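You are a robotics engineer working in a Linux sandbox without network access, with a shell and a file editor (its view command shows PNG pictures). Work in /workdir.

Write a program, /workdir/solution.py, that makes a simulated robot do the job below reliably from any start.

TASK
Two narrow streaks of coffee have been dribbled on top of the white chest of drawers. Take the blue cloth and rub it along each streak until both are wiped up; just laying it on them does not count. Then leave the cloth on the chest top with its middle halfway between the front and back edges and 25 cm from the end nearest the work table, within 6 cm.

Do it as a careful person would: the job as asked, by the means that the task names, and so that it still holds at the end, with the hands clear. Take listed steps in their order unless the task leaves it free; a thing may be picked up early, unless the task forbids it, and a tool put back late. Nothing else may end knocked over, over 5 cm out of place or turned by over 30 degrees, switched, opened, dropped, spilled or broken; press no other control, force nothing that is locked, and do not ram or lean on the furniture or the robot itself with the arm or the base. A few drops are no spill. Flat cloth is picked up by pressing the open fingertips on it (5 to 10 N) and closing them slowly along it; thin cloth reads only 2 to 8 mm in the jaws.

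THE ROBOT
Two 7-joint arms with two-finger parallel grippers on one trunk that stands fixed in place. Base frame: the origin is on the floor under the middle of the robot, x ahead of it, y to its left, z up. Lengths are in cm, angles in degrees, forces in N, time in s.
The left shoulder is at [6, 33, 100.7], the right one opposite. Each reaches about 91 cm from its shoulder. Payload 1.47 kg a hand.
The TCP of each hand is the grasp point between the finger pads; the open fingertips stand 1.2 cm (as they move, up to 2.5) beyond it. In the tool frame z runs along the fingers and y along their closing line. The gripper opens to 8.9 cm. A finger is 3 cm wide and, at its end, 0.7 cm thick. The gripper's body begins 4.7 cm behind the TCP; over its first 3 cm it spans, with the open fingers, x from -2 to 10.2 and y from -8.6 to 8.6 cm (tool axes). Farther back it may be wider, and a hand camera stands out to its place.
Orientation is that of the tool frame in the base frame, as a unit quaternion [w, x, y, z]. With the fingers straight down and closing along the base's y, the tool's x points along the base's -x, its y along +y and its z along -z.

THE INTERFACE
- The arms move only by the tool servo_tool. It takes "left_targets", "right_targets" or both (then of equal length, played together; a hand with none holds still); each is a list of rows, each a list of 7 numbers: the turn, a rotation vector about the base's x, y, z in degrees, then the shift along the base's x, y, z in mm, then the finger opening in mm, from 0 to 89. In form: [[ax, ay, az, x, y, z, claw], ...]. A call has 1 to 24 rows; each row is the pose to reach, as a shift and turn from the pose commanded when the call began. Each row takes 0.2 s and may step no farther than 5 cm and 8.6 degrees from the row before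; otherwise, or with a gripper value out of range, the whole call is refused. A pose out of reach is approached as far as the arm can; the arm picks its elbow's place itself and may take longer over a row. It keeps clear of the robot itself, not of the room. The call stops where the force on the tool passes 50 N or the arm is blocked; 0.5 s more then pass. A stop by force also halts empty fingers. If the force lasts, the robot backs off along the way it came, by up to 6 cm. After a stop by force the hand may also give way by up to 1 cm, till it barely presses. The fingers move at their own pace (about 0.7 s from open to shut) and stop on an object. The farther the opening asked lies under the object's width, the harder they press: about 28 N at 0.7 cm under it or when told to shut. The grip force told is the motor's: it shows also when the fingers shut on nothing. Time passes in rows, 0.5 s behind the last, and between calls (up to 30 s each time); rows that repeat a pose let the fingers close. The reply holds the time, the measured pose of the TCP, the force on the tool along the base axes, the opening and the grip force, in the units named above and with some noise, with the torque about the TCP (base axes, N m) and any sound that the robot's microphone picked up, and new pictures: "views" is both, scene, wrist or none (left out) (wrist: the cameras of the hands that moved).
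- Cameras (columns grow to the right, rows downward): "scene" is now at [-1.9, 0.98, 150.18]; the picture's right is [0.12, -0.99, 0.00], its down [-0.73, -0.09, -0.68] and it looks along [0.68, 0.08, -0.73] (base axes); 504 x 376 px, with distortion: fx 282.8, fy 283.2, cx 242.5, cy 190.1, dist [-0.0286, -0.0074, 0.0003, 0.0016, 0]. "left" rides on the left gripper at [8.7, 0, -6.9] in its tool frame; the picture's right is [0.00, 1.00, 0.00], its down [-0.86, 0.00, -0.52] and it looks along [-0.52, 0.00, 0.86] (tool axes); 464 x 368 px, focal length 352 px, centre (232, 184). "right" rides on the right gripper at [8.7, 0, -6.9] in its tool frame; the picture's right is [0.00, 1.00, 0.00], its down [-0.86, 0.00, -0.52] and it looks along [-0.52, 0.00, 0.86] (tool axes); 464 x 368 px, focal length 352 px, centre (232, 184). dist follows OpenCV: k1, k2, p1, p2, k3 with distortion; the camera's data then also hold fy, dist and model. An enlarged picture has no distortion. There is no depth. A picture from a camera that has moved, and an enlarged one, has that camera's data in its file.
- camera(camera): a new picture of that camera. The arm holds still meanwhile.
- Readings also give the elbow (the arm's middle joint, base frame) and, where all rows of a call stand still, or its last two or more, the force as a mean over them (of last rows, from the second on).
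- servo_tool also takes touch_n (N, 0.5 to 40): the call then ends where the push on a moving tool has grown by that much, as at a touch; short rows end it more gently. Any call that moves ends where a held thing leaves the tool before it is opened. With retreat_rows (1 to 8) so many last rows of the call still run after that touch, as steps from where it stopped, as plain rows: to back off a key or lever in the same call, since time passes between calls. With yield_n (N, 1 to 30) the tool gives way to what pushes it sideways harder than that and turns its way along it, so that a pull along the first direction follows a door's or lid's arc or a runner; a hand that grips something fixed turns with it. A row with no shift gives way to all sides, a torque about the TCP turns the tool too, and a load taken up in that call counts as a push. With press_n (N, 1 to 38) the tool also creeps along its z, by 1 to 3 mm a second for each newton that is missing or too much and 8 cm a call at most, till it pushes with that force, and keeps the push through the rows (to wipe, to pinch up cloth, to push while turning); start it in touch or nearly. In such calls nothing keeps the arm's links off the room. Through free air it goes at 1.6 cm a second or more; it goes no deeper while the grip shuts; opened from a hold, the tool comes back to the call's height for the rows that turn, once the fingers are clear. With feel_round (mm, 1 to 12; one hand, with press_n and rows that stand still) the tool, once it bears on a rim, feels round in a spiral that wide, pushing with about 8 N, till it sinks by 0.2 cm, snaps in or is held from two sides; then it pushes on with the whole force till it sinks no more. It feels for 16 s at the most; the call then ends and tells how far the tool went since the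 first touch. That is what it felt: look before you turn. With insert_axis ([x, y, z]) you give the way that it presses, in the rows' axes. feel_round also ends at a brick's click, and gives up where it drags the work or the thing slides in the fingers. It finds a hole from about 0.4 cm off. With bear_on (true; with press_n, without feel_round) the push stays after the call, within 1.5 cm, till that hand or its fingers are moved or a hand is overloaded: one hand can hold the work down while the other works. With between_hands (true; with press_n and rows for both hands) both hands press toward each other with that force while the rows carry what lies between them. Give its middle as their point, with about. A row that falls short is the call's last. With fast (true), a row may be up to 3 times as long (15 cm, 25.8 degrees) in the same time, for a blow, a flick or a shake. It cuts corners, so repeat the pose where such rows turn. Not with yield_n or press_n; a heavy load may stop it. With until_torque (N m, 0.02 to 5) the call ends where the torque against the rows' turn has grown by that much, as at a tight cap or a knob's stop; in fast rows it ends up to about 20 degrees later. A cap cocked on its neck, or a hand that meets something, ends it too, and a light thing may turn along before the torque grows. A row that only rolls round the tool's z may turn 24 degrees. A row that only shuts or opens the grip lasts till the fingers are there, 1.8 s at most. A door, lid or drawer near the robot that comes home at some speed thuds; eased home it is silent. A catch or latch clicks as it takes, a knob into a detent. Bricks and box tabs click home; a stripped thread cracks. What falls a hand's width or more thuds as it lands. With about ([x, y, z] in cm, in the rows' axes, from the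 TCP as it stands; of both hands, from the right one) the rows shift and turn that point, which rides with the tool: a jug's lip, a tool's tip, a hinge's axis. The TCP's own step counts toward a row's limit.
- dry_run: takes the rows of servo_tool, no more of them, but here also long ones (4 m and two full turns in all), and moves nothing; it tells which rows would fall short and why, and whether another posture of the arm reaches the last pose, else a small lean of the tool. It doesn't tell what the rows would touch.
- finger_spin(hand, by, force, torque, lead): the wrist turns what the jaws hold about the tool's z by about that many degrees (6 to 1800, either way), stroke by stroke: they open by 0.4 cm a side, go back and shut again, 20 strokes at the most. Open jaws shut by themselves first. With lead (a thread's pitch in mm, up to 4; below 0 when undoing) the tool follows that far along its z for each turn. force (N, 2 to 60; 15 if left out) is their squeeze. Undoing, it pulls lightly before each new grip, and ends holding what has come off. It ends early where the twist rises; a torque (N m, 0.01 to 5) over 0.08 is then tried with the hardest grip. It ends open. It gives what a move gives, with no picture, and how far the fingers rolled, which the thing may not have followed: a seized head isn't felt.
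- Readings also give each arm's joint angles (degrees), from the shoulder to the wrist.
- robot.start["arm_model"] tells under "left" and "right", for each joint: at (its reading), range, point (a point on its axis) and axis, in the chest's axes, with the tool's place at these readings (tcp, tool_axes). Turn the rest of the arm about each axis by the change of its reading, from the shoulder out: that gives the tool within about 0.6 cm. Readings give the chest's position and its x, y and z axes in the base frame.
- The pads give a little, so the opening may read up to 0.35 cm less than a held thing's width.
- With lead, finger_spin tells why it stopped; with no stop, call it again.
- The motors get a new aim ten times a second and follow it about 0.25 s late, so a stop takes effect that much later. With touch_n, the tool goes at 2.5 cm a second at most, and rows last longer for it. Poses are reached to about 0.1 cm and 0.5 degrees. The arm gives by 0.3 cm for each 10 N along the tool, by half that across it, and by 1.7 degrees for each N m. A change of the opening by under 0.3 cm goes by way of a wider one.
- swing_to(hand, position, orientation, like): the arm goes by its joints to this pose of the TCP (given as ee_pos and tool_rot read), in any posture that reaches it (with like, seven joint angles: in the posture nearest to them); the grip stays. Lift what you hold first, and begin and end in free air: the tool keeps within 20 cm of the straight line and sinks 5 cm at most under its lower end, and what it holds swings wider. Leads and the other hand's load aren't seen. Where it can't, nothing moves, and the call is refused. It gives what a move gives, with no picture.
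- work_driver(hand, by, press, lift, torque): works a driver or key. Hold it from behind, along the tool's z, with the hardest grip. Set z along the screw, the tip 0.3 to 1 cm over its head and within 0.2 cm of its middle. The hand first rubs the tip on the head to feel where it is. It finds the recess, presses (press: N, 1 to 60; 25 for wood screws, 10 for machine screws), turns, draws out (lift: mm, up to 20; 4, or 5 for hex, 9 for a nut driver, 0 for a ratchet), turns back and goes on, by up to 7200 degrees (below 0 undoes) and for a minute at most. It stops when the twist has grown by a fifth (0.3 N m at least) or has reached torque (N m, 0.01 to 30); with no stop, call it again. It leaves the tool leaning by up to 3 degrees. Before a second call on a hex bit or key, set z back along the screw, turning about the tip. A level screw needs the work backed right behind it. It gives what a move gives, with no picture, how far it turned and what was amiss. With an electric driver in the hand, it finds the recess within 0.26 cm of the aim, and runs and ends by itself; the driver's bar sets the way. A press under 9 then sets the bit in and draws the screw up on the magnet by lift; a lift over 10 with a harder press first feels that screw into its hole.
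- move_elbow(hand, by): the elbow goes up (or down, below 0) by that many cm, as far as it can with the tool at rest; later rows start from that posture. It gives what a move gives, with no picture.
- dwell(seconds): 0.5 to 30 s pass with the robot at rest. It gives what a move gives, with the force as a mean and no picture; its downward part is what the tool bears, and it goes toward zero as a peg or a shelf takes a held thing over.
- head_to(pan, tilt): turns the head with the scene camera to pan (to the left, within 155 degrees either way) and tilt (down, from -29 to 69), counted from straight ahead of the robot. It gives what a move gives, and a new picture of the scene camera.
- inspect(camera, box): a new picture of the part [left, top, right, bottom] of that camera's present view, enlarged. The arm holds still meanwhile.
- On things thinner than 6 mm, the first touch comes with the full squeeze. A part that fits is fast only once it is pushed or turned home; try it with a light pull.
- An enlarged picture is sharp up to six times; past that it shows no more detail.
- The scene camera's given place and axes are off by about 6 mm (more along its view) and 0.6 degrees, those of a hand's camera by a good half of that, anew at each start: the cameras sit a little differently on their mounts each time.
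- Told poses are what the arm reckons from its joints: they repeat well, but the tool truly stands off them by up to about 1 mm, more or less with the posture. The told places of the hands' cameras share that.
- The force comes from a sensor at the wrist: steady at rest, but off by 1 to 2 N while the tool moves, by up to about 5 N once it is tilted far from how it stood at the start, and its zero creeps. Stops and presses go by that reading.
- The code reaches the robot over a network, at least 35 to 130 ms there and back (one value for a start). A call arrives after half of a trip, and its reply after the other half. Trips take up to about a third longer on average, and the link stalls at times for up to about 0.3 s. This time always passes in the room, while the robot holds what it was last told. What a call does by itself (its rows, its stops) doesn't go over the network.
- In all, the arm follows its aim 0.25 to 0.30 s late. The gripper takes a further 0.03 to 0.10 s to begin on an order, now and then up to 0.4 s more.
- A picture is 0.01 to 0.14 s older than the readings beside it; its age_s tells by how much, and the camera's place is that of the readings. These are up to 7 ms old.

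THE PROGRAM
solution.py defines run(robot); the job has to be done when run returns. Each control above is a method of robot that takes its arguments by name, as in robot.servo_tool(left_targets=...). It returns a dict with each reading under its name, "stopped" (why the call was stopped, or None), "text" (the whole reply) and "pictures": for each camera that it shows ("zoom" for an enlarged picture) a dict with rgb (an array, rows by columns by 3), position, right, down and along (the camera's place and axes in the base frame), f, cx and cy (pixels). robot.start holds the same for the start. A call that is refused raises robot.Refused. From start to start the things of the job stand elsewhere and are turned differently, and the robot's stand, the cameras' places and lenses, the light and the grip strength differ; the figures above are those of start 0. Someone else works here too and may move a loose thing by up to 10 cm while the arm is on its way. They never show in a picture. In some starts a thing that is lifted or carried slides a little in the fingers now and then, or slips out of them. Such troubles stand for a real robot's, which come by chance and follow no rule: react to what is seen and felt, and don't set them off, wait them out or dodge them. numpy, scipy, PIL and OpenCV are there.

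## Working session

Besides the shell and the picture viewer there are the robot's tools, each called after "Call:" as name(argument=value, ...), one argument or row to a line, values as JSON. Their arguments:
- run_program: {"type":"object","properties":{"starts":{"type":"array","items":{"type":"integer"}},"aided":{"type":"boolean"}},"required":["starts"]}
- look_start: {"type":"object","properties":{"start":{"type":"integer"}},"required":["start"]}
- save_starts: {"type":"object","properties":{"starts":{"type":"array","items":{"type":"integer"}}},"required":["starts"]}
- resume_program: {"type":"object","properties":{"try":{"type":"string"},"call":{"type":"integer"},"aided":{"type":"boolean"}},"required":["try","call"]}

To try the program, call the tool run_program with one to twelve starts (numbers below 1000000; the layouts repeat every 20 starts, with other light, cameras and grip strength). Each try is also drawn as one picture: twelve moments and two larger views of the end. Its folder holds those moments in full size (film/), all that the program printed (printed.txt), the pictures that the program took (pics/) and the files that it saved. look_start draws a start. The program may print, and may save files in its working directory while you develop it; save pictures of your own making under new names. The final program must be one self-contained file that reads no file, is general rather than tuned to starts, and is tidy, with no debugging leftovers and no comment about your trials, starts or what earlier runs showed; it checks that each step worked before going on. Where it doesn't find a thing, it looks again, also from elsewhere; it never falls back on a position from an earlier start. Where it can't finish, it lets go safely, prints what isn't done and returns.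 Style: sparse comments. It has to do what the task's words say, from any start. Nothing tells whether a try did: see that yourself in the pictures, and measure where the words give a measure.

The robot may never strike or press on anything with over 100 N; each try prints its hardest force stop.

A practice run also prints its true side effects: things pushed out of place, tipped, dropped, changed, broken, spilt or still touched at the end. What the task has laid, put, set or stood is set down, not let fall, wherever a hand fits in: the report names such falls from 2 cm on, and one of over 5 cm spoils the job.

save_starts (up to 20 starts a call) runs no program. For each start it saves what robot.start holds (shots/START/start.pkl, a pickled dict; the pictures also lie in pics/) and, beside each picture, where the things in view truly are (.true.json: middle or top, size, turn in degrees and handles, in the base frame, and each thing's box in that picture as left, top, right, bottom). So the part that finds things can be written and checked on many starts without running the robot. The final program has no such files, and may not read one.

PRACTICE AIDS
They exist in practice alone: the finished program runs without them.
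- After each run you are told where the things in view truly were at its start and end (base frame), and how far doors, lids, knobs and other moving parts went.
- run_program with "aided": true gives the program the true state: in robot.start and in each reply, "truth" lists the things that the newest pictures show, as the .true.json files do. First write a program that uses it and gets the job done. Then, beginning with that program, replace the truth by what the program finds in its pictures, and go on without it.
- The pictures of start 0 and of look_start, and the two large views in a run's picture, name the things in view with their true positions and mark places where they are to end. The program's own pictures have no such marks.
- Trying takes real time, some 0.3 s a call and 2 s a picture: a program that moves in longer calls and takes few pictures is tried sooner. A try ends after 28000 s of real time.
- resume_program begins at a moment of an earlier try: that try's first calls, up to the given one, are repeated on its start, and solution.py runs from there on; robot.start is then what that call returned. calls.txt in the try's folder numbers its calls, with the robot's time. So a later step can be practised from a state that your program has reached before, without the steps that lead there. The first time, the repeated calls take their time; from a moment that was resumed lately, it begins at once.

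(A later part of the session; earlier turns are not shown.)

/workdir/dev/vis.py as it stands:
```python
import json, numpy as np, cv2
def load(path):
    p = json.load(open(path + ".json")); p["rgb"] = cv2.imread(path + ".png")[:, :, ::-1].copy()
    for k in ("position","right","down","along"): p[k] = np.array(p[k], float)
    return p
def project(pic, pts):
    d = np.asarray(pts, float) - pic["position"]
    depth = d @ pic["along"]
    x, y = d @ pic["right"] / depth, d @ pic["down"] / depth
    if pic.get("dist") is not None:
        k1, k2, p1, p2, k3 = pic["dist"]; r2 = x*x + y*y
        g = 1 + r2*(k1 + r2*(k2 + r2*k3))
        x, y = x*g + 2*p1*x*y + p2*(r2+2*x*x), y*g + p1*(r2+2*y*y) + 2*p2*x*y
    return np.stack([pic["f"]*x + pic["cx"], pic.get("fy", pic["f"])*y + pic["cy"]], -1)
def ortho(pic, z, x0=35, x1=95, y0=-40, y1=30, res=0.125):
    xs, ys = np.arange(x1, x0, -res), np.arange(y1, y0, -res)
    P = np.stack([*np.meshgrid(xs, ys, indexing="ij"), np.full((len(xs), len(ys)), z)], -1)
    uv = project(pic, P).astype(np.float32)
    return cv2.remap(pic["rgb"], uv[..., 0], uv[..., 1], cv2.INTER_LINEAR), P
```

Call:
run_program(
  starts=[1,2,3,4,5,9,11,12,13,15,19,27],
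  aided=true,
)

```text
start 1: the program ran to its end; ended at 6 s after 14 calls; force stops 0; side effects: none; picture: runs/005_start1/film.png
truly, at the start (base frame, cm): smooth polishing cloth middle [67.8, 0.8, 85.1], its own corners [[57.8, 11.1, 85.1], [57.2, -8.6, 85.1], [77.1, -9.2, 85.1], [77.6, 10.5, 85.1]], 100% lying open; stock chest top top [59.0, 5.0, 85.0], turned -90.0 degrees; gift box lid middle [48.0, 23.0, 88.0], turned -90.0 degrees; small gift box middle [48.0, 23.0, 86.7], turned -90.0 degrees; sponge middle [60.0, 22.0, 86.6]; gift box lid middle [48.0, 36.0, 88.0], turned -90.0 degrees; small gift box middle [48.0, 36.0, 86.7], turned -90.0 degrees; seed bead tube middle [72.0, 19.0, 90.2], turned -93.0 degrees; seed bead tube middle [72.0, 23.0, 90.2], turned -102.0 degrees; top stock chest drawer middle [52.4, 5.0, 72.3], slid to 0.0 (shut 0.0, open 34.3); seed bead tube middle [72.0, 27.0, 90.2], turned -101.0 degrees; bead tube stopper middle [72.0, 31.0, 94.4], turned -100.0 degrees; seed bead tube middle [72.0, 31.0, 90.2], turned -100.0 degrees; bead tube stopper middle [72.0, 35.0, 94.4], turned -92.0 degrees; bead tube rack middle [72.0, 29.0, 86.7], turned -90.0 degrees; seed bead tube middle [72.0, 35.0, 90.2], turned -92.0 degrees
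truly, at the end (base frame, cm): smooth polishing cloth middle [67.8, 0.8, 85.1], its own corners [[57.8, 11.1, 85.1], [57.2, -8.6, 85.1], [77.1, -9.2, 85.1], [77.6, 10.5, 85.1]], 100% lying open; stock chest top top [59.0, 5.0, 85.0], turned -90.0 degrees; gift box lid middle [48.0, 23.0, 88.0], turned -90.0 degrees; gift box lid middle [48.0, 36.0, 88.0], turned -90.0 degrees; small gift box middle [48.0, 23.0, 86.7], turned -90.0 degrees; small gift box middle [48.0, 36.0, 86.7], turned -90.0 degrees; sponge middle [60.0, 22.0, 86.6]; bead tube stopper middle [72.0, 23.0, 94.4], turned -102.0 degrees; bead tube stopper middle [72.0, 27.0, 94.4], turned -101.0 degrees; bead tube stopper middle [72.0, 19.0, 94.4], turned -93.0 degrees; bead tube stopper middle [72.0, 31.0, 94.4], turned -100.0 degrees; bead tube stopper middle [72.0, 35.0, 94.4], turned -92.0 degrees; bead tube stopper middle [72.0, 39.0, 94.4], turned -75.0 degrees; seed bead tube middle [72.0, 23.0, 90.2], turned -102.0 degrees; seed bead tube middle [72.0, 27.0, 90.2], turned -101.0 degrees; seed bead tube middle [72.0, 19.0, 90.2], turned -93.0 degrees
truly, parts that move: top stock chest drawer slides from 0 (shut) to 343 (open) mm: 0 at the start, 0 to 0 on the way, 0 at the end
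L t 2.2 pos [ 39.96  24.02 118.04] F [ 0.1  0.  -0.1] open 8.89 grip 0.0 stop None q [37.2, -21.5, -16.2, 101.8, -5.9, 98.7, -158.9]
R t 2.2 pos [ 36.02 -32.06 116.03] F [-0.2 -0.1  0. ] open 8.89 grip 0.0 stop None q [72.8, -47.8, -36.7, 111.1, -27.8, 108.2, -143.1]
[2.11, 37.81, 129.8] [3.39, -51.99, 123.48]
cloth 0 ok at lean 5
cloth -20 ok at lean 5
streak2 0 ok at lean 10
streak2 -25 ok at lean 10
shut empty t 6.4 pos [ 36.03 -32.05 116.01] F [0.  0.1 0.3] open 0.0 grip 15.1 stop None q [72.8, -47.7, -36.8, 111.1, -27.8, 108.2, -143.1]

start 2: the program ran to its end; ended at 6 s after 24 calls; force stops 0; side effects: none; picture: runs/005_start2/film.png
truly, at the start (base frame, cm): smooth polishing cloth middle [77.8, 5.8, 85.1], its own corners [[67.8, 16.2, 85.1], [67.2, -3.6, 85.1], [87.1, -4.2, 85.1], [87.6, 15.5, 85.1]], 100% lying open; stock chest top top [69.0, 10.0, 85.0], turned -90.0 degrees; gift box lid middle [58.0, 28.0, 88.0], turned -90.0 degrees; small gift box middle [58.0, 28.0, 86.7], turned -90.0 degrees; gift box lid middle [58.0, 41.0, 88.0], turned -90.0 degrees; sponge middle [70.0, 27.0, 86.6]; small gift box middle [58.0, 41.0, 86.7], turned -90.0 degrees; top stock chest drawer middle [62.4, 10.0, 72.3], slid to 0.0 (shut 0.0, open 34.3)
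truly, at the end (base frame, cm): smooth polishing cloth middle [77.8, 5.8, 85.1], its own corners [[67.8, 16.2, 85.1], [67.2, -3.6, 85.1], [87.1, -4.2, 85.1], [87.6, 15.5, 85.1]], 100% lying open; stock chest top top [69.0, 10.0, 85.0], turned -90.0 degrees; gift box lid middle [58.0, 28.0, 88.0], turned -90.0 degrees; small gift box middle [58.0, 28.0, 86.7], turned -90.0 degrees; gift box lid middle [58.0, 41.0, 88.0], turned -90.0 degrees; small gift box middle [58.0, 41.0, 86.7], turned -90.0 degrees; sponge middle [70.0, 27.0, 86.6]; measuring jug middle [32.5, -59.5, 83.2], turned 95.0 degrees; cleaner lid middle [52.9, -61.0, 87.0], turned to -0.0 degrees (shut 0.0, open 105.0)
truly, parts that move: top stock chest drawer slides from 0 (shut) to 343 (open) mm: 0 at the start, 0 to 0 on the way, 0 at the end; cleaner lid turns from 0 (shut) to 105 (open) degrees: -0 at the start, -0 to -0 on the way, -0 at the end
L t 2.2 pos [ 39.96  24.   117.96] F [ 0.  -0.1 -0.1] open 8.9 grip 0.1 stop None q [47.4, -22.8, -23.3, 101.7, -8.8, 99.3, -155.7]
R t 2.2 pos [ 36.03 -32.01 116.04] F [-0.1  0.2 -0.2] open 8.9 grip 0.0 stop None q [58.1, -41.0, -32.0, 112.1, -20.8, 103.3, -152.4]
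[2.9, 39.5, 129.6] [-0.01, -47.9, 125.68]
cloth 0 ok at lean 20
cloth -20 ok at lean 20
streak2 0 ok at lean 20
streak2 -25 ok at lean 20
shut empty t 6.0 pos [ 36.   -32.03 115.99] F [ 0.   0.  -0.2] open 0.0 grip 22.1 stop None q [58.0, -41.0, -31.9, 112.2, -20.9, 103.3, -152.3]

start 3: the program ran to its end; ended at 7 s after 24 calls; force stops 0; side effects: none; picture: runs/005_start3/film.png
truly, at the start (base frame, cm): smooth polishing cloth middle [77.8, 5.8, 85.1], its own corners [[67.8, 16.2, 85.1], [67.2, -3.6, 85.1], [87.1, -4.2, 85.1], [87.6, 15.5, 85.1]], 100% lying open; stock chest top top [69.0, 10.0, 85.0], turned -90.0 degrees; gift box lid middle [58.0, 28.0, 88.0], turned -90.0 degrees; small gift box middle [58.0, 28.0, 86.7], turned -90.0 degrees; gift box lid middle [58.0, 41.0, 88.0], turned -90.0 degrees; small gift box middle [58.0, 41.0, 86.7], turned -90.0 degrees; sponge middle [70.0, 27.0, 86.6]; top stock chest drawer middle [62.4, 10.0, 72.3], slid to 0.0 (shut 0.0, open 34.3); bead tube rack middle [82.0, 34.0, 86.7], turned -90.0 degrees
truly, at the end (base frame, cm): smooth polishing cloth middle [77.8, 5.8, 85.1], its own corners [[67.8, 16.2, 85.1], [67.2, -3.6, 85.1], [87.1, -4.2, 85.1], [87.6, 15.5, 85.1]], 100% lying open; stock chest top top [69.0, 10.0, 85.0], turned -90.0 degrees; gift box lid middle [58.0, 28.0, 88.0], turned -90.0 degrees; small gift box middle [58.0, 28.0, 86.7], turned -90.0 degrees; gift box lid middle [58.0, 41.0, 88.0], turned -90.0 degrees; small gift box middle [58.0, 41.0, 86.7], turned -90.0 degrees; sponge middle [70.0, 27.0, 86.6]; measuring jug middle [32.5, -59.5, 83.2], turned 95.0 degrees; cleaner lid middle [52.9, -61.0, 87.0], turned to -0.0 degrees (shut 0.0,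 open 105.0)
truly, parts that move: top stock chest drawer slides from 0 (shut) to 343 (open) mm: 0 at the start, 0 to 0 on the way, 0 at the end; cleaner lid turns from 0 (shut) to 105 (open) degrees: -0 at the start, -0 to -0 on the way, -0 at the end
L t 2.2 pos [ 39.97  24.   118.02] F [ 0.3  0.1 -0.2] open 8.89 grip 0.0 stop None q [64.7, -26.8, -34.0, 101.4, -14.9, 100.8, -149.2]
R t 2.2 pos [ 35.94 -32.   116.04] F [-0.1  0.2  0. ] open 8.89 grip 0.0 stop None q [51.5, -38.8, -29.0, 112.5, -18.0, 101.8, -155.7]
[4.7, 42.7, 128.8] [-1.19, -46.11, 126.41]
cloth 0 ok at lean 20
cloth -20 ok at lean 20
streak2 0 ok at lean 20
streak2 -25 ok at lean 20
shut empty t 7.1 pos [ 35.93 -31.96 116.02] F [0.2 0.1 0.2] open 0.0 grip 22.1 stop None q [51.6, -38.7, -29.0, 112.5, -18.0, 101.8, -155.6]

start 4: the program ran to its end; ended at 6 s after 22 calls; force stops 0; side effects: none; picture: runs/005_start4/film.png
truly, at the start (base frame, cm): smooth polishing cloth middle [72.8, 0.8, 85.1], its own corners [[62.8, 11.1, 85.1], [62.2, -8.6, 85.1], [82.1, -9.2, 85.1], [82.6, 10.5, 85.1]], 100% lying open; stock chest top top [64.0, 5.0, 85.0], turned -90.0 degrees; gift box lid middle [53.0, 23.0, 88.0], turned -90.0 degrees; small gift box middle [53.0, 23.0, 86.7], turned -90.0 degrees; dial middle [65.0, -28.0, 89.8], turned to 0.0 degrees (shut 0.0, open 355.0); kitchen timer middle [65.0, -28.0, 86.7], turned -90.0 degrees; gift box lid middle [53.0, 36.0, 88.0], turned -90.0 degrees; sponge middle [65.0, 22.0, 86.6]; small gift box middle [53.0, 36.0, 86.7], turned -90.0 degrees; top stock chest drawer middle [57.4, 5.0, 72.3], slid to 0.0 (shut 0.0, open 34.3)
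truly, at the end (base frame, cm): smooth polishing cloth middle [72.8, 0.8, 85.1], its own corners [[62.8, 11.1, 85.1], [62.2, -8.6, 85.1], [82.1, -9.2, 85.1], [82.6, 10.5, 85.1]], 100% lying open; stock chest top top [64.0, 5.0, 85.0], turned -90.0 degrees; gift box lid middle [53.0, 23.0, 88.0], turned -90.0 degrees; gift box lid middle [53.0, 36.0, 88.0], turned -90.0 degrees; small gift box middle [53.0, 23.0, 86.7], turned -90.0 degrees; small gift box middle [53.0, 36.0, 86.7], turned -90.0 degrees; dial middle [65.0, -28.0, 89.8], turned to 0.0 degrees (shut 0.0, open 355.0); sponge middle [65.0, 22.0, 86.6]; kitchen timer middle [65.0, -28.0, 86.7], turned -90.0 degrees; bead tube stopper middle [77.0, 23.0, 94.4], turned -102.0 degrees; bead tube stopper middle [77.0, 27.0, 94.4], turned -101.0 degrees; bead tube stopper middle [77.0, 19.0, 94.4], turned -93.0 degrees; bead tube stopper middle [77.0, 31.0, 94.4], turned -100.0 degrees
truly, parts that move: dial turns from 0 (shut) to 355 (open) degrees: 0 at the start, 0 to 0 on the way, 0 at the end; top stock chest drawer slides from 0 (shut) to 343 (open) mm: 0 at the start, 0 to 0 on the way, 0 at the end
L t 2.2 pos [ 40.    24.06 117.99] F [ 0.6 -0.2  0.1] open 8.89 grip 0.1 stop None q [46.5, -22.6, -22.8, 101.7, -8.6, 99.2, -156.1]
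R t 2.2 pos [ 35.99 -31.95 116.03] F [ 0.3 -0.2  0.5] open 8.89 grip 0.0 stop None q [79.9, -51.9, -37.9, 110.6, -31.2, 111.1, -138.1]
[2.81, 39.3, 129.6] [5.59, -53.8, 122.0]
cloth 0 ok at lean 15
cloth -20 ok at lean 15
streak2 0 ok at lean 20
streak2 -25 ok at lean 20
shut empty t 6.3 pos [ 36.02 -31.94 116.02] F [ 0.3  0.  -0.3] open 0.0 grip 22.7 stop None q [80.0, -51.8, -38.0, 110.5, -31.2, 111.2, -138.1]

start 5: the program ran to its end; ended at 6 s after 16 calls; force stops 0; side effects: none; picture: runs/005_start5/film.png
truly, at the start (base frame, cm): smooth polishing cloth middle [72.8, 5.8, 85.1], its own corners [[62.8, 16.1, 85.1], [62.2, -3.6, 85.1], [82.1, -4.2, 85.1], [82.6, 15.5, 85.1]], 100% lying open; stock chest top top [64.0, 10.0, 85.0], turned -90.0 degrees; gift box lid middle [53.0, 28.0, 88.0], turned -90.0 degrees; small gift box middle [53.0, 28.0, 86.7], turned -90.0 degrees; sponge middle [65.0, 27.0, 86.6]; gift box lid middle [53.0, 41.0, 88.0], turned -90.0 degrees; dial middle [76.0, -12.1, 89.8], turned to 0.0 degrees (shut 0.0, open 355.0); small gift box middle [53.0, 41.0, 86.7], turned -90.0 degrees; cleaner lid middle [47.8, -61.0, 87.0], turned to -0.0 degrees (shut 0.0, open 105.0); kitchen timer middle [76.0, -12.1, 86.7], turned -90.0 degrees
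truly, at the end (base frame, cm): smooth polishing cloth middle [72.8, 5.8, 85.1], its own corners [[62.8, 16.1, 85.1], [62.2, -3.6, 85.1], [82.1, -4.2, 85.1], [82.6, 15.5, 85.1]], 100% lying open; stock chest top top [64.0, 10.0, 85.0], turned -90.0 degrees; gift box lid middle [53.0, 28.0, 88.0], turned -90.0 degrees; small gift box middle [53.0, 28.0, 86.7], turned -90.0 degrees; gift box lid middle [53.0, 41.0, 88.0], turned -90.0 degrees; small gift box middle [53.0, 41.0, 86.7], turned -90.0 degrees; sponge middle [65.0, 27.0, 86.6]; cleaner lid middle [47.8, -61.0, 87.0], turned to -0.0 degrees (shut 0.0, open 105.0); bead tube stopper middle [77.0, 24.0, 94.4], turned -93.0 degrees; bead tube stopper middle [77.0, 28.0, 94.4], turned -102.0 degrees; measuring jug middle [27.5, -59.5, 83.2], turned 95.0 degrees; bead tube stopper middle [77.0, 32.0, 94.4], turned -101.0 degrees
truly, parts that move: dial turns from 0 (shut) to 355 (open) degrees: 0 at the start, 0 to 0 on the way, 0 at the end; cleaner lid turns from 0 (shut) to 105 (open) degrees: -0 at the start, -0 to -0 on the way, -0 at the end
L t 2.2 pos [ 40.03  24.03 118.  ] F [ 0.6 -0.1 -0.1] open 8.88 grip 0.0 stop None q [46.6, -22.6, -22.8, 101.6, -8.6, 99.2, -156.0]
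R t 2.2 pos [ 35.94 -32.04 116.  ] F [ 0.   0.  -0.1] open 8.88 grip 0.0 stop None q [70.0, -46.5, -35.9, 111.5, -26.5, 107.0, -144.8]
[2.79, 39.29, 129.59] [2.6, -51.3, 123.89]
cloth 0 ok at lean 10
cloth -20 ok at lean 10
streak2 0 ok at lean 10
streak2 -25 ok at lean 10
shut empty t 6.1 pos [ 35.95 -32.   115.98] F [ 0.   0.1 -0.1] open 0.0 grip 17.7 stop None q [70.1, -46.4, -36.0, 111.5, -26.5, 107.0, -144.8]

start 9: the program ran to its end; ended at 6 s after 16 calls; force stops 0; side effects: none; picture: runs/005_start9/film.png
truly, at the start (base frame, cm): smooth polishing cloth middle [72.8, 5.8, 85.1], its own corners [[62.8, 16.2, 85.1], [62.2, -3.6, 85.1], [82.1, -4.2, 85.1], [82.6, 15.5, 85.1]], 100% lying open; stock chest top top [64.0, 10.0, 85.0], turned -90.0 degrees; gift box lid middle [53.0, 28.0, 88.0], turned -90.0 degrees; small gift box middle [53.0, 28.0, 86.7], turned -90.0 degrees; gift box lid middle [53.0, 41.0, 88.0], turned -90.0 degrees; sponge middle [65.0, 27.0, 86.6]; small gift box middle [53.0, 41.0, 86.7], turned -90.0 degrees; top stock chest drawer middle [57.4, 10.0, 72.3], slid to 0.0 (shut 0.0, open 34.3); dial middle [73.0, -23.0, 89.8], turned to 0.0 degrees (shut 0.0, open 355.0)
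truly, at the end (base frame, cm): smooth polishing cloth middle [72.8, 5.8, 85.1], its own corners [[62.8, 16.2, 85.1], [62.2, -3.6, 85.1], [82.1, -4.2, 85.1], [82.6, 15.5, 85.1]], 100% lying open; stock chest top top [64.0, 10.0, 85.0], turned -90.0 degrees; gift box lid middle [53.0, 28.0, 88.0], turned -90.0 degrees; small gift box middle [53.0, 28.0, 86.7], turned -90.0 degrees; gift box lid middle [53.0, 41.0, 88.0], turned -90.0 degrees; small gift box middle [53.0, 41.0, 86.7], turned -90.0 degrees; sponge middle [65.0, 27.0, 86.6]; cleaner lid middle [47.9, -61.0, 87.0], turned to -0.0 degrees (shut 0.0, open 105.0); bead tube stopper middle [77.0, 24.0, 94.4], turned -93.0 degrees; bead tube stopper middle [77.0, 28.0, 94.4], turned -102.0 degrees; measuring jug middle [27.5, -59.5, 83.2], turned 95.0 degrees; bead tube stopper middle [77.0, 32.0, 94.4], turned -101.0 degrees
truly, parts that move: top stock chest drawer slides from 0 (shut) to 343 (open) mm: 0 at the start, 0 to 0 on the way, 0 at the end; dial turns from 0 (shut) to 355 (open) degrees: 0 at the start, 0 to 0 on the way, 0 at the end; cleaner lid turns from 0 (shut) to 105 (open) degrees: -0 at the start, -0 to -0 on the way, -0 at the end
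L t 2.2 pos [ 40.01  24.02 117.95] F [-0.1 -0.4  0. ] open 8.89 grip 0.0 stop None q [57.6, -24.8, -29.9, 101.6, -12.2, 100.0, -152.3]
R t 2.2 pos [ 36.02 -32.   116.06] F [-0.1 -0.1 -0.4] open 8.89 grip 0.0 stop None q [57.4, -40.7, -31.7, 112.1, -20.5, 103.1, -152.6]
[3.81, 41.31, 129.19] [-0.1, -47.71, 125.81]
cloth 0 ok at lean 10
cloth -20 ok at lean 10
streak2 0 ok at lean 10
streak2 -25 ok at lean 10
shut empty t 5.7 pos [ 35.99 -31.97 116.03] F [ 0.  -0.1  0.2] open 0.0 grip 22.9 stop None q [57.4, -40.6, -31.6, 112.1, -20.5, 103.1, -152.6]

start 11: the program ran to its end; ended at 5 s after 10 calls; force stops 0; side effects: none; picture: runs/005_start11/film.png
truly, at the start (base frame, cm): smooth polishing cloth middle [67.8, 5.8, 85.1], its own corners [[57.8, 16.1, 85.1], [57.2, -3.6, 85.1], [77.1, -4.2, 85.1], [77.6, 15.5, 85.1]], 100% lying open; stock chest top top [59.0, 10.0, 85.0], turned -90.0 degrees; gift box lid middle [48.0, 28.0, 88.0], turned -90.0 degrees; small gift box middle [48.0, 28.0, 86.7], turned -90.0 degrees; sponge middle [60.0, 27.0, 86.6]; gift box lid middle [48.0, 41.0, 88.0], turned -90.0 degrees; small gift box middle [48.0, 41.0, 86.7], turned -90.0 degrees; seed bead tube middle [72.0, 24.0, 90.2], turned -93.0 degrees; seed bead tube middle [72.0, 28.0, 90.2], turned -102.0 degrees; top stock chest drawer middle [52.4, 10.0, 72.3], slid to 0.0 (shut 0.0, open 34.3); seed bead tube middle [72.0, 32.0, 90.2], turned -101.0 degrees; bead tube rack middle [72.0, 34.0, 86.7], turned -90.0 degrees; dial middle [78.8, -23.0, 89.8], turned to 0.0 degrees (shut 0.0, open 355.0); kitchen timer middle [78.8, -23.0, 86.7], turned -90.0 degrees; seed bead tube middle [72.0, 44.0, 90.2], turned -75.0 degrees; cleaner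 lid middle [42.8, -61.0, 87.0], turned to -0.0 degrees (shut 0.0, open 105.0)
truly, at the end (base frame, cm): smooth polishing cloth middle [67.8, 5.8, 85.1], its own corners [[57.8, 16.1, 85.1], [57.2, -3.6, 85.1], [77.1, -4.2, 85.1], [77.6, 15.5, 85.1]], 100% lying open; stock chest top top [59.0, 10.0, 85.0], turned -90.0 degrees; gift box lid middle [48.0, 28.0, 88.0], turned -90.0 degrees; small gift box middle [48.0, 28.0, 86.7], turned -90.0 degrees; gift box lid middle [48.0, 41.0, 88.0], turned -90.0 degrees; small gift box middle [48.0, 41.0, 86.7], turned -90.0 degrees; sponge middle [60.0, 27.0, 86.6]; bead tube stopper middle [72.0, 24.0, 94.4], turned -93.0 degrees; bead tube stopper middle [72.0, 28.0, 94.4], turned -102.0 degrees; bead tube stopper middle [72.0, 32.0, 94.4], turned -101.0 degrees; bead tube stopper middle [72.0, 36.0, 94.4], turned -100.0 degrees; cleaner lid middle [42.8, -61.0, 87.0], turned to -0.0 degrees (shut 0.0, open 105.0); seed bead tube middle [72.0, 24.0, 90.2], turned -93.0 degrees; seed bead tube middle [72.0, 28.0, 90.2], turned -102.0 degrees; bead tube stopper middle [72.0, 40.0, 94.4], turned -92.0 degrees; seed bead tube middle [72.0, 32.0, 90.2], turned -101.0 degrees
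truly, parts that move: top stock chest drawer slides from 0 (shut) to 343 (open) mm: 0 at the start, 0 to 0 on the way, 0 at the end; dial turns from 0 (shut) to 355 (open) degrees: 0 at the start, 0 to 0 on the way, 0 at the end; cleaner lid turns from 0 (shut) to 105 (open) degrees: -0 at the start, -0 to -0 on the way, -0 at the end
L t 2.2 pos [ 39.92  24.04 118.  ] F [ 0.4  0.5 -0.2] open 8.9 grip 0.1 stop None q [37.1, -21.5, -16.2, 101.9, -5.9, 98.7, -158.9]
R t 2.2 pos [ 36.   -31.99 116.01] F [ 0.  -0.1  0.3] open 8.9 grip 0.1 stop None q [69.4, -46.1, -35.8, 111.5, -26.1, 106.7, -145.3]
[1.98, 37.8, 129.79] [2.5, -51.11, 124.11]
cloth 0 ok at lean 0
cloth -20 ok at lean 0
streak2 0 ok at lean 5
streak2 -25 ok at lean 5
shut empty t 5.3 pos [ 36.   -31.99 116.01] F [0.1 0.  0. ] open 0.0 grip 22.8 stop None q [69.4, -46.0, -35.8, 111.4, -26.1, 106.8, -145.3]

start 12: the program ran to its end; ended at 7 s after 24 calls; force stops 0; side effects: none; picture: runs/005_start12/film.png
truly, at the start (base frame, cm): smooth polishing cloth middle [77.8, 5.8, 85.1], its own corners [[67.8, 16.1, 85.1], [67.2, -3.6, 85.1], [87.1, -4.2, 85.1], [87.6, 15.5, 85.1]], 100% lying open; stock chest top top [69.0, 10.0, 85.0], turned -90.0 degrees; dial middle [71.9, -23.0, 89.8], turned to 0.0 degrees (shut 0.0, open 355.0); gift box lid middle [58.0, 28.0, 88.0], turned -90.0 degrees; kitchen timer middle [71.9, -23.0, 86.7], turned -90.0 degrees; small gift box middle [58.0, 28.0, 86.7], turned -90.0 degrees; gift box lid middle [58.0, 41.0, 88.0], turned -90.0 degrees; small gift box middle [58.0, 41.0, 86.7], turned -90.0 degrees; sponge middle [70.0, 27.0, 86.6]
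truly, at the end (base frame, cm): smooth polishing cloth middle [77.8, 5.8, 85.1], its own corners [[67.8, 16.1, 85.1], [67.2, -3.6, 85.1], [87.1, -4.2, 85.1], [87.6, 15.5, 85.1]], 100% lying open; stock chest top top [69.0, 10.0, 85.0], turned -90.0 degrees; gift box lid middle [58.0, 28.0, 88.0], turned -90.0 degrees; small gift box middle [58.0, 28.0, 86.7], turned -90.0 degrees; gift box lid middle [58.0, 41.0, 88.0], turned -90.0 degrees; small gift box middle [58.0, 41.0, 86.7], turned -90.0 degrees; sponge middle [70.0, 27.0, 86.6]; measuring jug middle [32.5, -59.5, 83.2], turned 95.0 degrees; cleaner lid middle [52.8, -61.0, 87.0], turned to -0.0 degrees (shut 0.0, open 105.0)
truly, parts that move: dial turns from 0 (shut) to 355 (open) degrees: 0 at the start, 0 to 0 on the way, 0 at the end; cleaner lid turns from 0 (shut) to 105 (open) degrees: -0 at the start, -0 to -0 on the way, -0 at the end
L t 2.2 pos [ 39.97  23.98 117.99] F [ 0.2  0.1 -0.1] open 8.88 grip 0.0 stop None q [57.2, -24.6, -29.6, 101.5, -12.0, 100.0, -152.2]
R t 2.2 pos [ 35.98 -32.02 116.03] F [0.1 0.1 0. ] open 8.88 grip 0.0 stop None q [70.3, -46.7, -36.0, 111.4, -26.6, 107.1, -144.7]
[3.81, 41.19, 129.22] [2.7, -51.39, 123.9]
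cloth 0 ok at lean 20
cloth -20 ok at lean 20
streak2 0 ok at lean 20
streak2 -25 ok at lean 20
shut empty t 7.3 pos [ 36.02 -31.99 116.  ] F [-0.1  0.2  0.1] open 0.0 grip 23.0 stop None q [70.4, -46.5, -36.1, 111.3, -26.6, 107.2, -144.7]

start 13: the program ran to its end; ended at 8 s after 24 calls; force stops 0; side effects: none; picture: runs/005_start13/film.png
truly, at the start (base frame, cm): smooth polishing cloth middle [77.8, 5.8, 85.1], its own corners [[67.8, 16.1, 85.1], [67.2, -3.6, 85.1], [87.1, -4.2, 85.1], [87.6, 15.5, 85.1]], 100% lying open; stock chest top top [69.0, 10.0, 85.0], turned -90.0 degrees; gift box lid middle [58.0, 28.0, 88.0], turned -90.0 degrees; small gift box middle [58.0, 28.0, 86.7], turned -90.0 degrees; gift box lid middle [58.0, 41.0, 88.0], turned -90.0 degrees; small gift box middle [58.0, 41.0, 86.7], turned -90.0 degrees; sponge middle [70.0, 27.0, 86.6]; measuring jug middle [32.5, -59.5, 83.2], turned 95.0 degrees; cleaner lid middle [52.8, -61.0, 87.0], turned to -0.0 degrees (shut 0.0, open 105.0); top stock chest drawer middle [62.4, 10.0, 72.3], slid to 0.0 (shut 0.0, open 34.3)
truly, at the end (base frame, cm): smooth polishing cloth middle [77.8, 5.8, 85.1], its own corners [[67.8, 16.1, 85.1], [67.2, -3.6, 85.1], [87.1, -4.2, 85.1], [87.6, 15.5, 85.1]], 100% lying open; stock chest top top [69.0, 10.0, 85.0], turned -90.0 degrees; gift box lid middle [58.0, 28.0, 88.0], turned -90.0 degrees; small gift box middle [58.0, 28.0, 86.7], turned -90.0 degrees; gift box lid middle [58.0, 41.0, 88.0], turned -90.0 degrees; small gift box middle [58.0, 41.0, 86.7], turned -90.0 degrees; sponge middle [70.0, 27.0, 86.6]; measuring jug middle [32.5, -59.5, 83.2], turned 95.0 degrees; cleaner lid middle [52.8, -61.0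, 87.0], turned to -0.0 degrees (shut 0.0, open 105.0)
truly, parts that move: cleaner lid turns from 0 (shut) to 105 (open) degrees: -0 at the start, -0 to -0 on the way, -0 at the end; top stock chest drawer slides from 0 (shut) to 343 (open) mm: 0 at the start, 0 to 0 on the way, 0 at the end
L t 2.2 pos [ 39.94  24.02 118.02] F [ 0.   0.  -0.2] open 8.87 grip 0.0 stop None q [58.3, -25.0, -30.3, 101.5, -12.4, 100.2, -151.8]
R t 2.2 pos [ 36.   -32.01 116.04] F [ 0.1 -0.1 -0.3] open 8.87 grip 0.1 stop None q [69.1, -46.0, -35.7, 111.5, -26.0, 106.7, -145.4]
[3.91, 41.38, 129.21] [2.4, -50.99, 124.1]
cloth 0 ok at lean 20
cloth -20 ok at lean 20
streak2 0 ok at lean 20
streak2 -25 ok at lean 20
shut empty t 7.7 pos [ 36.   -32.   116.04] F [-0.1 -0.1 -0.1] open 0.0 grip 22.8 stop None q [69.2, -45.9, -35.7, 111.4, -26.0, 106.7, -145.4]

start 15: the program ran to its end; ended at 6 s after 10 calls; force stops 0; side effects: none; picture: runs/005_start15/film.png
truly, at the start (base frame, cm): smooth polishing cloth middle [67.8, 5.8, 85.1], its own corners [[57.8, 16.2, 85.1], [57.2, -3.6, 85.1], [77.1, -4.2, 85.1], [77.6, 15.5, 85.1]], 100% lying open; stock chest top top [59.0, 10.0, 85.0], turned -90.0 degrees; gift box lid middle [48.0, 28.0, 88.0], turned -90.0 degrees; small gift box middle [48.0, 28.0, 86.7], turned -90.0 degrees; sponge middle [60.0, 27.0, 86.6]; gift box lid middle [48.0, 41.0, 88.0], turned -90.0 degrees; top stock chest drawer middle [52.4, 10.0, 72.3], slid to 0.0 (shut 0.0, open 34.3); small gift box middle [48.0, 41.0, 86.7], turned -90.0 degrees; dial middle [71.0, -19.7, 89.8], turned to 0.0 degrees (shut 0.0, open 355.0); seed bead tube middle [72.0, 32.0, 90.2], turned -101.0 degrees; bead tube stopper middle [72.0, 36.0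, 94.4], turned -100.0 degrees
truly, at the end (base frame, cm): smooth polishing cloth middle [67.8, 5.8, 85.1], its own corners [[57.8, 16.2, 85.1], [57.2, -3.6, 85.1], [77.1, -4.2, 85.1], [77.6, 15.5, 85.1]], 100% lying open; stock chest top top [59.0, 10.0, 85.0], turned -90.0 degrees; gift box lid middle [48.0, 28.0, 88.0], turned -90.0 degrees; small gift box middle [48.0, 28.0, 86.7], turned -90.0 degrees; gift box lid middle [48.0, 41.0, 88.0], turned -90.0 degrees; small gift box middle [48.0, 41.0, 86.7], turned -90.0 degrees; sponge middle [60.0, 27.0, 86.6]; bead tube stopper middle [72.0, 24.0, 94.4], turned -93.0 degrees; bead tube stopper middle [72.0, 28.0, 94.4], turned -102.0 degrees; bead tube stopper middle [72.0, 32.0, 94.4], turned -101.0 degrees; bead tube stopper middle [72.0, 36.0, 94.4], turned -100.0 degrees; cleaner lid middle [42.9, -61.0, 87.0], turned to -0.0 degrees (shut 0.0, open 105.0); seed bead tube middle [72.0, 24.0, 90.2], turned -93.0 degrees; seed bead tube middle [72.0, 28.0, 90.2], turned -102.0 degrees; bead tube stopper middle [72.0, 40.0, 94.4], turned -92.0 degrees; seed bead tube middle [72.0, 32.0, 90.2], turned -101.0 degrees
truly, parts that move: top stock chest drawer slides from 0 (shut) to 343 (open) mm: 0 at the start, 0 to 0 on the way, 0 at the end; dial turns from 0 (shut) to 355 (open) degrees: 0 at the start, 0 to 0 on the way, 0 at the end; cleaner lid turns from 0 (shut) to 105 (open) degrees: -0 at the start, -0 to -0 on the way, -0 at the end
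L t 2.2 pos [ 40.02  24.05 118.03] F [ 0.1 -0.1 -0.1] open 8.88 grip 0.0 stop None q [45.8, -22.5, -22.2, 101.7, -8.4, 99.2, -156.3]
R t 2.2 pos [ 36.   -31.99 115.95] F [ 0.   0.  -0.4] open 8.88 grip 0.0 stop None q [58.1, -41.2, -32.0, 112.4, -20.9, 103.1, -152.0]
[2.71, 39.22, 129.6] [-0.11, -48.02, 125.71]
cloth 0 ok at lean 0
cloth -20 ok at lean 0
streak2 0 ok at lean 5
streak2 -25 ok at lean 5
shut empty t 5.8 pos [ 35.98 -31.99 115.95] F [-0.3  0.1 -0.5] open 0.0 grip 16.1 stop None q [58.1, -41.2, -31.9, 112.4, -20.9, 103.1, -152.0]

start 19: the program ran to its end; ended at 6 s after 24 calls; force stops 0; side effects: none; picture: runs/005_start19/film.png
truly, at the start (base frame, cm): smooth polishing cloth middle [77.8, 5.8, 85.1], its own corners [[67.8, 16.1, 85.1], [67.2, -3.6, 85.1], [87.1, -4.2, 85.1], [87.6, 15.5, 85.1]], 100% lying open; stock chest top top [69.0, 10.0, 85.0], turned -90.0 degrees; gift box lid middle [58.0, 28.0, 88.0], turned -90.0 degrees; small gift box middle [58.0, 28.0, 86.7], turned -90.0 degrees; gift box lid middle [58.0, 41.0, 88.0], turned -90.0 degrees; small gift box middle [58.0, 41.0, 86.7], turned -90.0 degrees; sponge middle [70.0, 27.0, 86.6]; top stock chest drawer middle [62.4, 10.0, 72.3], slid to 0.0 (shut 0.0, open 34.3); dial middle [81.0, -12.5, 89.8], turned to 0.0 degrees (shut 0.0, open 355.0); kitchen timer middle [81.0, -12.5, 86.7], turned -90.0 degrees
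truly, at the end (base frame, cm): smooth polishing cloth middle [77.8, 5.8, 85.1], its own corners [[67.8, 16.1, 85.1], [67.2, -3.6, 85.1], [87.1, -4.2, 85.1], [87.6, 15.5, 85.1]], 100% lying open; stock chest top top [69.0, 10.0, 85.0], turned -90.0 degrees; gift box lid middle [58.0, 28.0, 88.0], turned -90.0 degrees; small gift box middle [58.0, 28.0, 86.7], turned -90.0 degrees; gift box lid middle [58.0, 41.0, 88.0], turned -90.0 degrees; small gift box middle [58.0, 41.0, 86.7], turned -90.0 degrees; sponge middle [70.0, 27.0, 86.6]; measuring jug middle [32.5, -59.5, 83.2], turned 95.0 degrees; cleaner lid middle [52.8, -61.0, 87.0], turned to -0.0 degrees (shut 0.0, open 105.0)
truly, parts that move: top stock chest drawer slides from 0 (shut) to 343 (open) mm: 0 at the start, 0 to 0 on the way, 0 at the end; dial turns from 0 (shut) to 355 (open) degrees: 0 at the start, 0 to 0 on the way, 0 at the end; cleaner lid turns from 0 (shut) to 105 (open) degrees: -0 at the start, -0 to -0 on the way, -0 at the end
L t 2.2 pos [ 40.01  23.99 117.93] F [ 0.2 -0.1 -0.3] open 8.88 grip 0.1 stop None q [37.2, -21.4, -16.3, 101.9, -5.9, 98.7, -158.9]
R t 2.2 pos [ 36.01 -31.94 116.01] F [ 0.   0.2 -0.1] open 8.88 grip 0.0 stop None q [70.5, -46.6, -36.1, 111.4, -26.6, 107.1, -144.6]
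[2.1, 37.78, 129.79] [2.78, -51.3, 123.89]
cloth 0 ok at lean 20
cloth -20 ok at lean 20
streak2 0 ok at lean 20
streak2 -25 ok at lean 20
shut empty t 6.4 pos [ 36.   -32.   115.95] F [-0.1 -0.1 -0.2] open 0.0 grip 22.3 stop None q [70.4, -46.6, -36.1, 111.5, -26.6, 107.1, -144.5]

start 27: the program ran to its end; ended at 6 s after 24 calls; force stops 0; side effects: none; picture: runs/005_start27/film.png
truly, at the start (base frame, cm): smooth polishing cloth middle [77.8, 5.8, 85.1], its own corners [[67.8, 16.1, 85.1], [67.2, -3.6, 85.1], [87.1, -4.2, 85.1], [87.6, 15.5, 85.1]], 100% lying open; stock chest top top [69.0, 10.0, 85.0], turned -90.0 degrees; gift box lid middle [58.0, 28.0, 88.0], turned -90.0 degrees; small gift box middle [58.0, 28.0, 86.7], turned -90.0 degrees; dial middle [81.0, -16.3, 89.8], turned to 0.0 degrees (shut 0.0, open 355.0); gift box lid middle [58.0, 41.0, 88.0], turned -90.0 degrees; kitchen timer middle [81.0, -16.3, 86.7], turned -90.0 degrees; sponge middle [70.0, 27.0, 86.6]; cleaner lid middle [52.8, -61.0, 87.0], turned to -0.0 degrees (shut 0.0, open 105.0); small gift box middle [58.0, 41.0, 86.7], turned -90.0 degrees; measuring jug middle [32.5, -59.5, 83.2], turned 95.0 degrees
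truly, at the end (base frame, cm): smooth polishing cloth middle [77.8, 5.8, 85.1], its own corners [[67.8, 16.1, 85.1], [67.2, -3.6, 85.1], [87.1, -4.2, 85.1], [87.6, 15.5, 85.1]], 100% lying open; stock chest top top [69.0, 10.0, 85.0], turned -90.0 degrees; gift box lid middle [58.0, 28.0, 88.0], turned -90.0 degrees; small gift box middle [58.0, 28.0, 86.7], turned -90.0 degrees; gift box lid middle [58.0, 41.0, 88.0], turned -90.0 degrees; small gift box middle [58.0, 41.0, 86.7], turned -90.0 degrees; sponge middle [70.0, 27.0, 86.6]; measuring jug middle [32.5, -59.5, 83.2], turned 95.0 degrees; cleaner lid middle [52.8, -61.0, 87.0], turned to -0.0 degrees (shut 0.0, open 105.0)
truly, parts that move: dial turns from 0 (shut) to 355 (open) degrees: 0 at the start, 0 to 0 on the way, 0 at the end; cleaner lid turns from 0 (shut) to 105 (open) degrees: -0 at the start, -0 to -0 on the way, -0 at the end
L t 2.2 pos [ 40.02  24.05 117.97] F [0.  0.  0.1] open 8.88 grip 0.0 stop None q [46.4, -22.5, -22.7, 101.5, -8.5, 99.3, -156.2]
R t 2.2 pos [ 35.98 -31.96 116.01] F [-0.2  0.  -0.1] open 8.88 grip 0.1 stop None q [70.4, -46.7, -36.0, 111.5, -26.6, 107.1, -144.6]
[2.79, 39.29, 129.62] [2.7, -51.4, 123.91]
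cloth 0 ok at lean 20
cloth -20 ok at lean 20
streak2 0 ok at lean 20
streak2 -25 ok at lean 20
shut empty t 5.7 pos [ 36.02 -31.97 116.  ] F [-0.1  0.1 -0.3] open 0.0 grip 22.0 stop None q [70.5, -46.6, -36.1, 111.4, -26.6, 107.1, -144.7]
```

```bash
cd /workdir; ls runs/005_start1/pics/*.png; python3 - <<'EOF'
import sys,glob; sys.path.insert(0,'dev')
from vis import *
rows=[]
for s in [1,2,13,15]:
    fs=sorted(glob.glob(f"runs/005_start{s}/pics/*.png"))
    pick=[[f for f in fs if k in f][-1][:-4] for k in ("zoom","left","right")]
    rows.append(np.hstack([ortho(load(f),85,x0=28,x1=100,y0=-45,y1=50,res=0.2)[0] for f in pick]))
cv2.imwrite("view/a.png",np.vstack(rows)[:,:,::-1])
EOF
```

```text
runs/005_start1/pics/000_left.png
runs/005_start1/pics/000_right.png
runs/005_start1/pics/000_scene.png
runs/005_start1/pics/001_left.png
runs/005_start1/pics/001_right.png
runs/005_start1/pics/001_scene.png
runs/005_start1/pics/002_scene.png
runs/005_start1/pics/003_zoom.png
```

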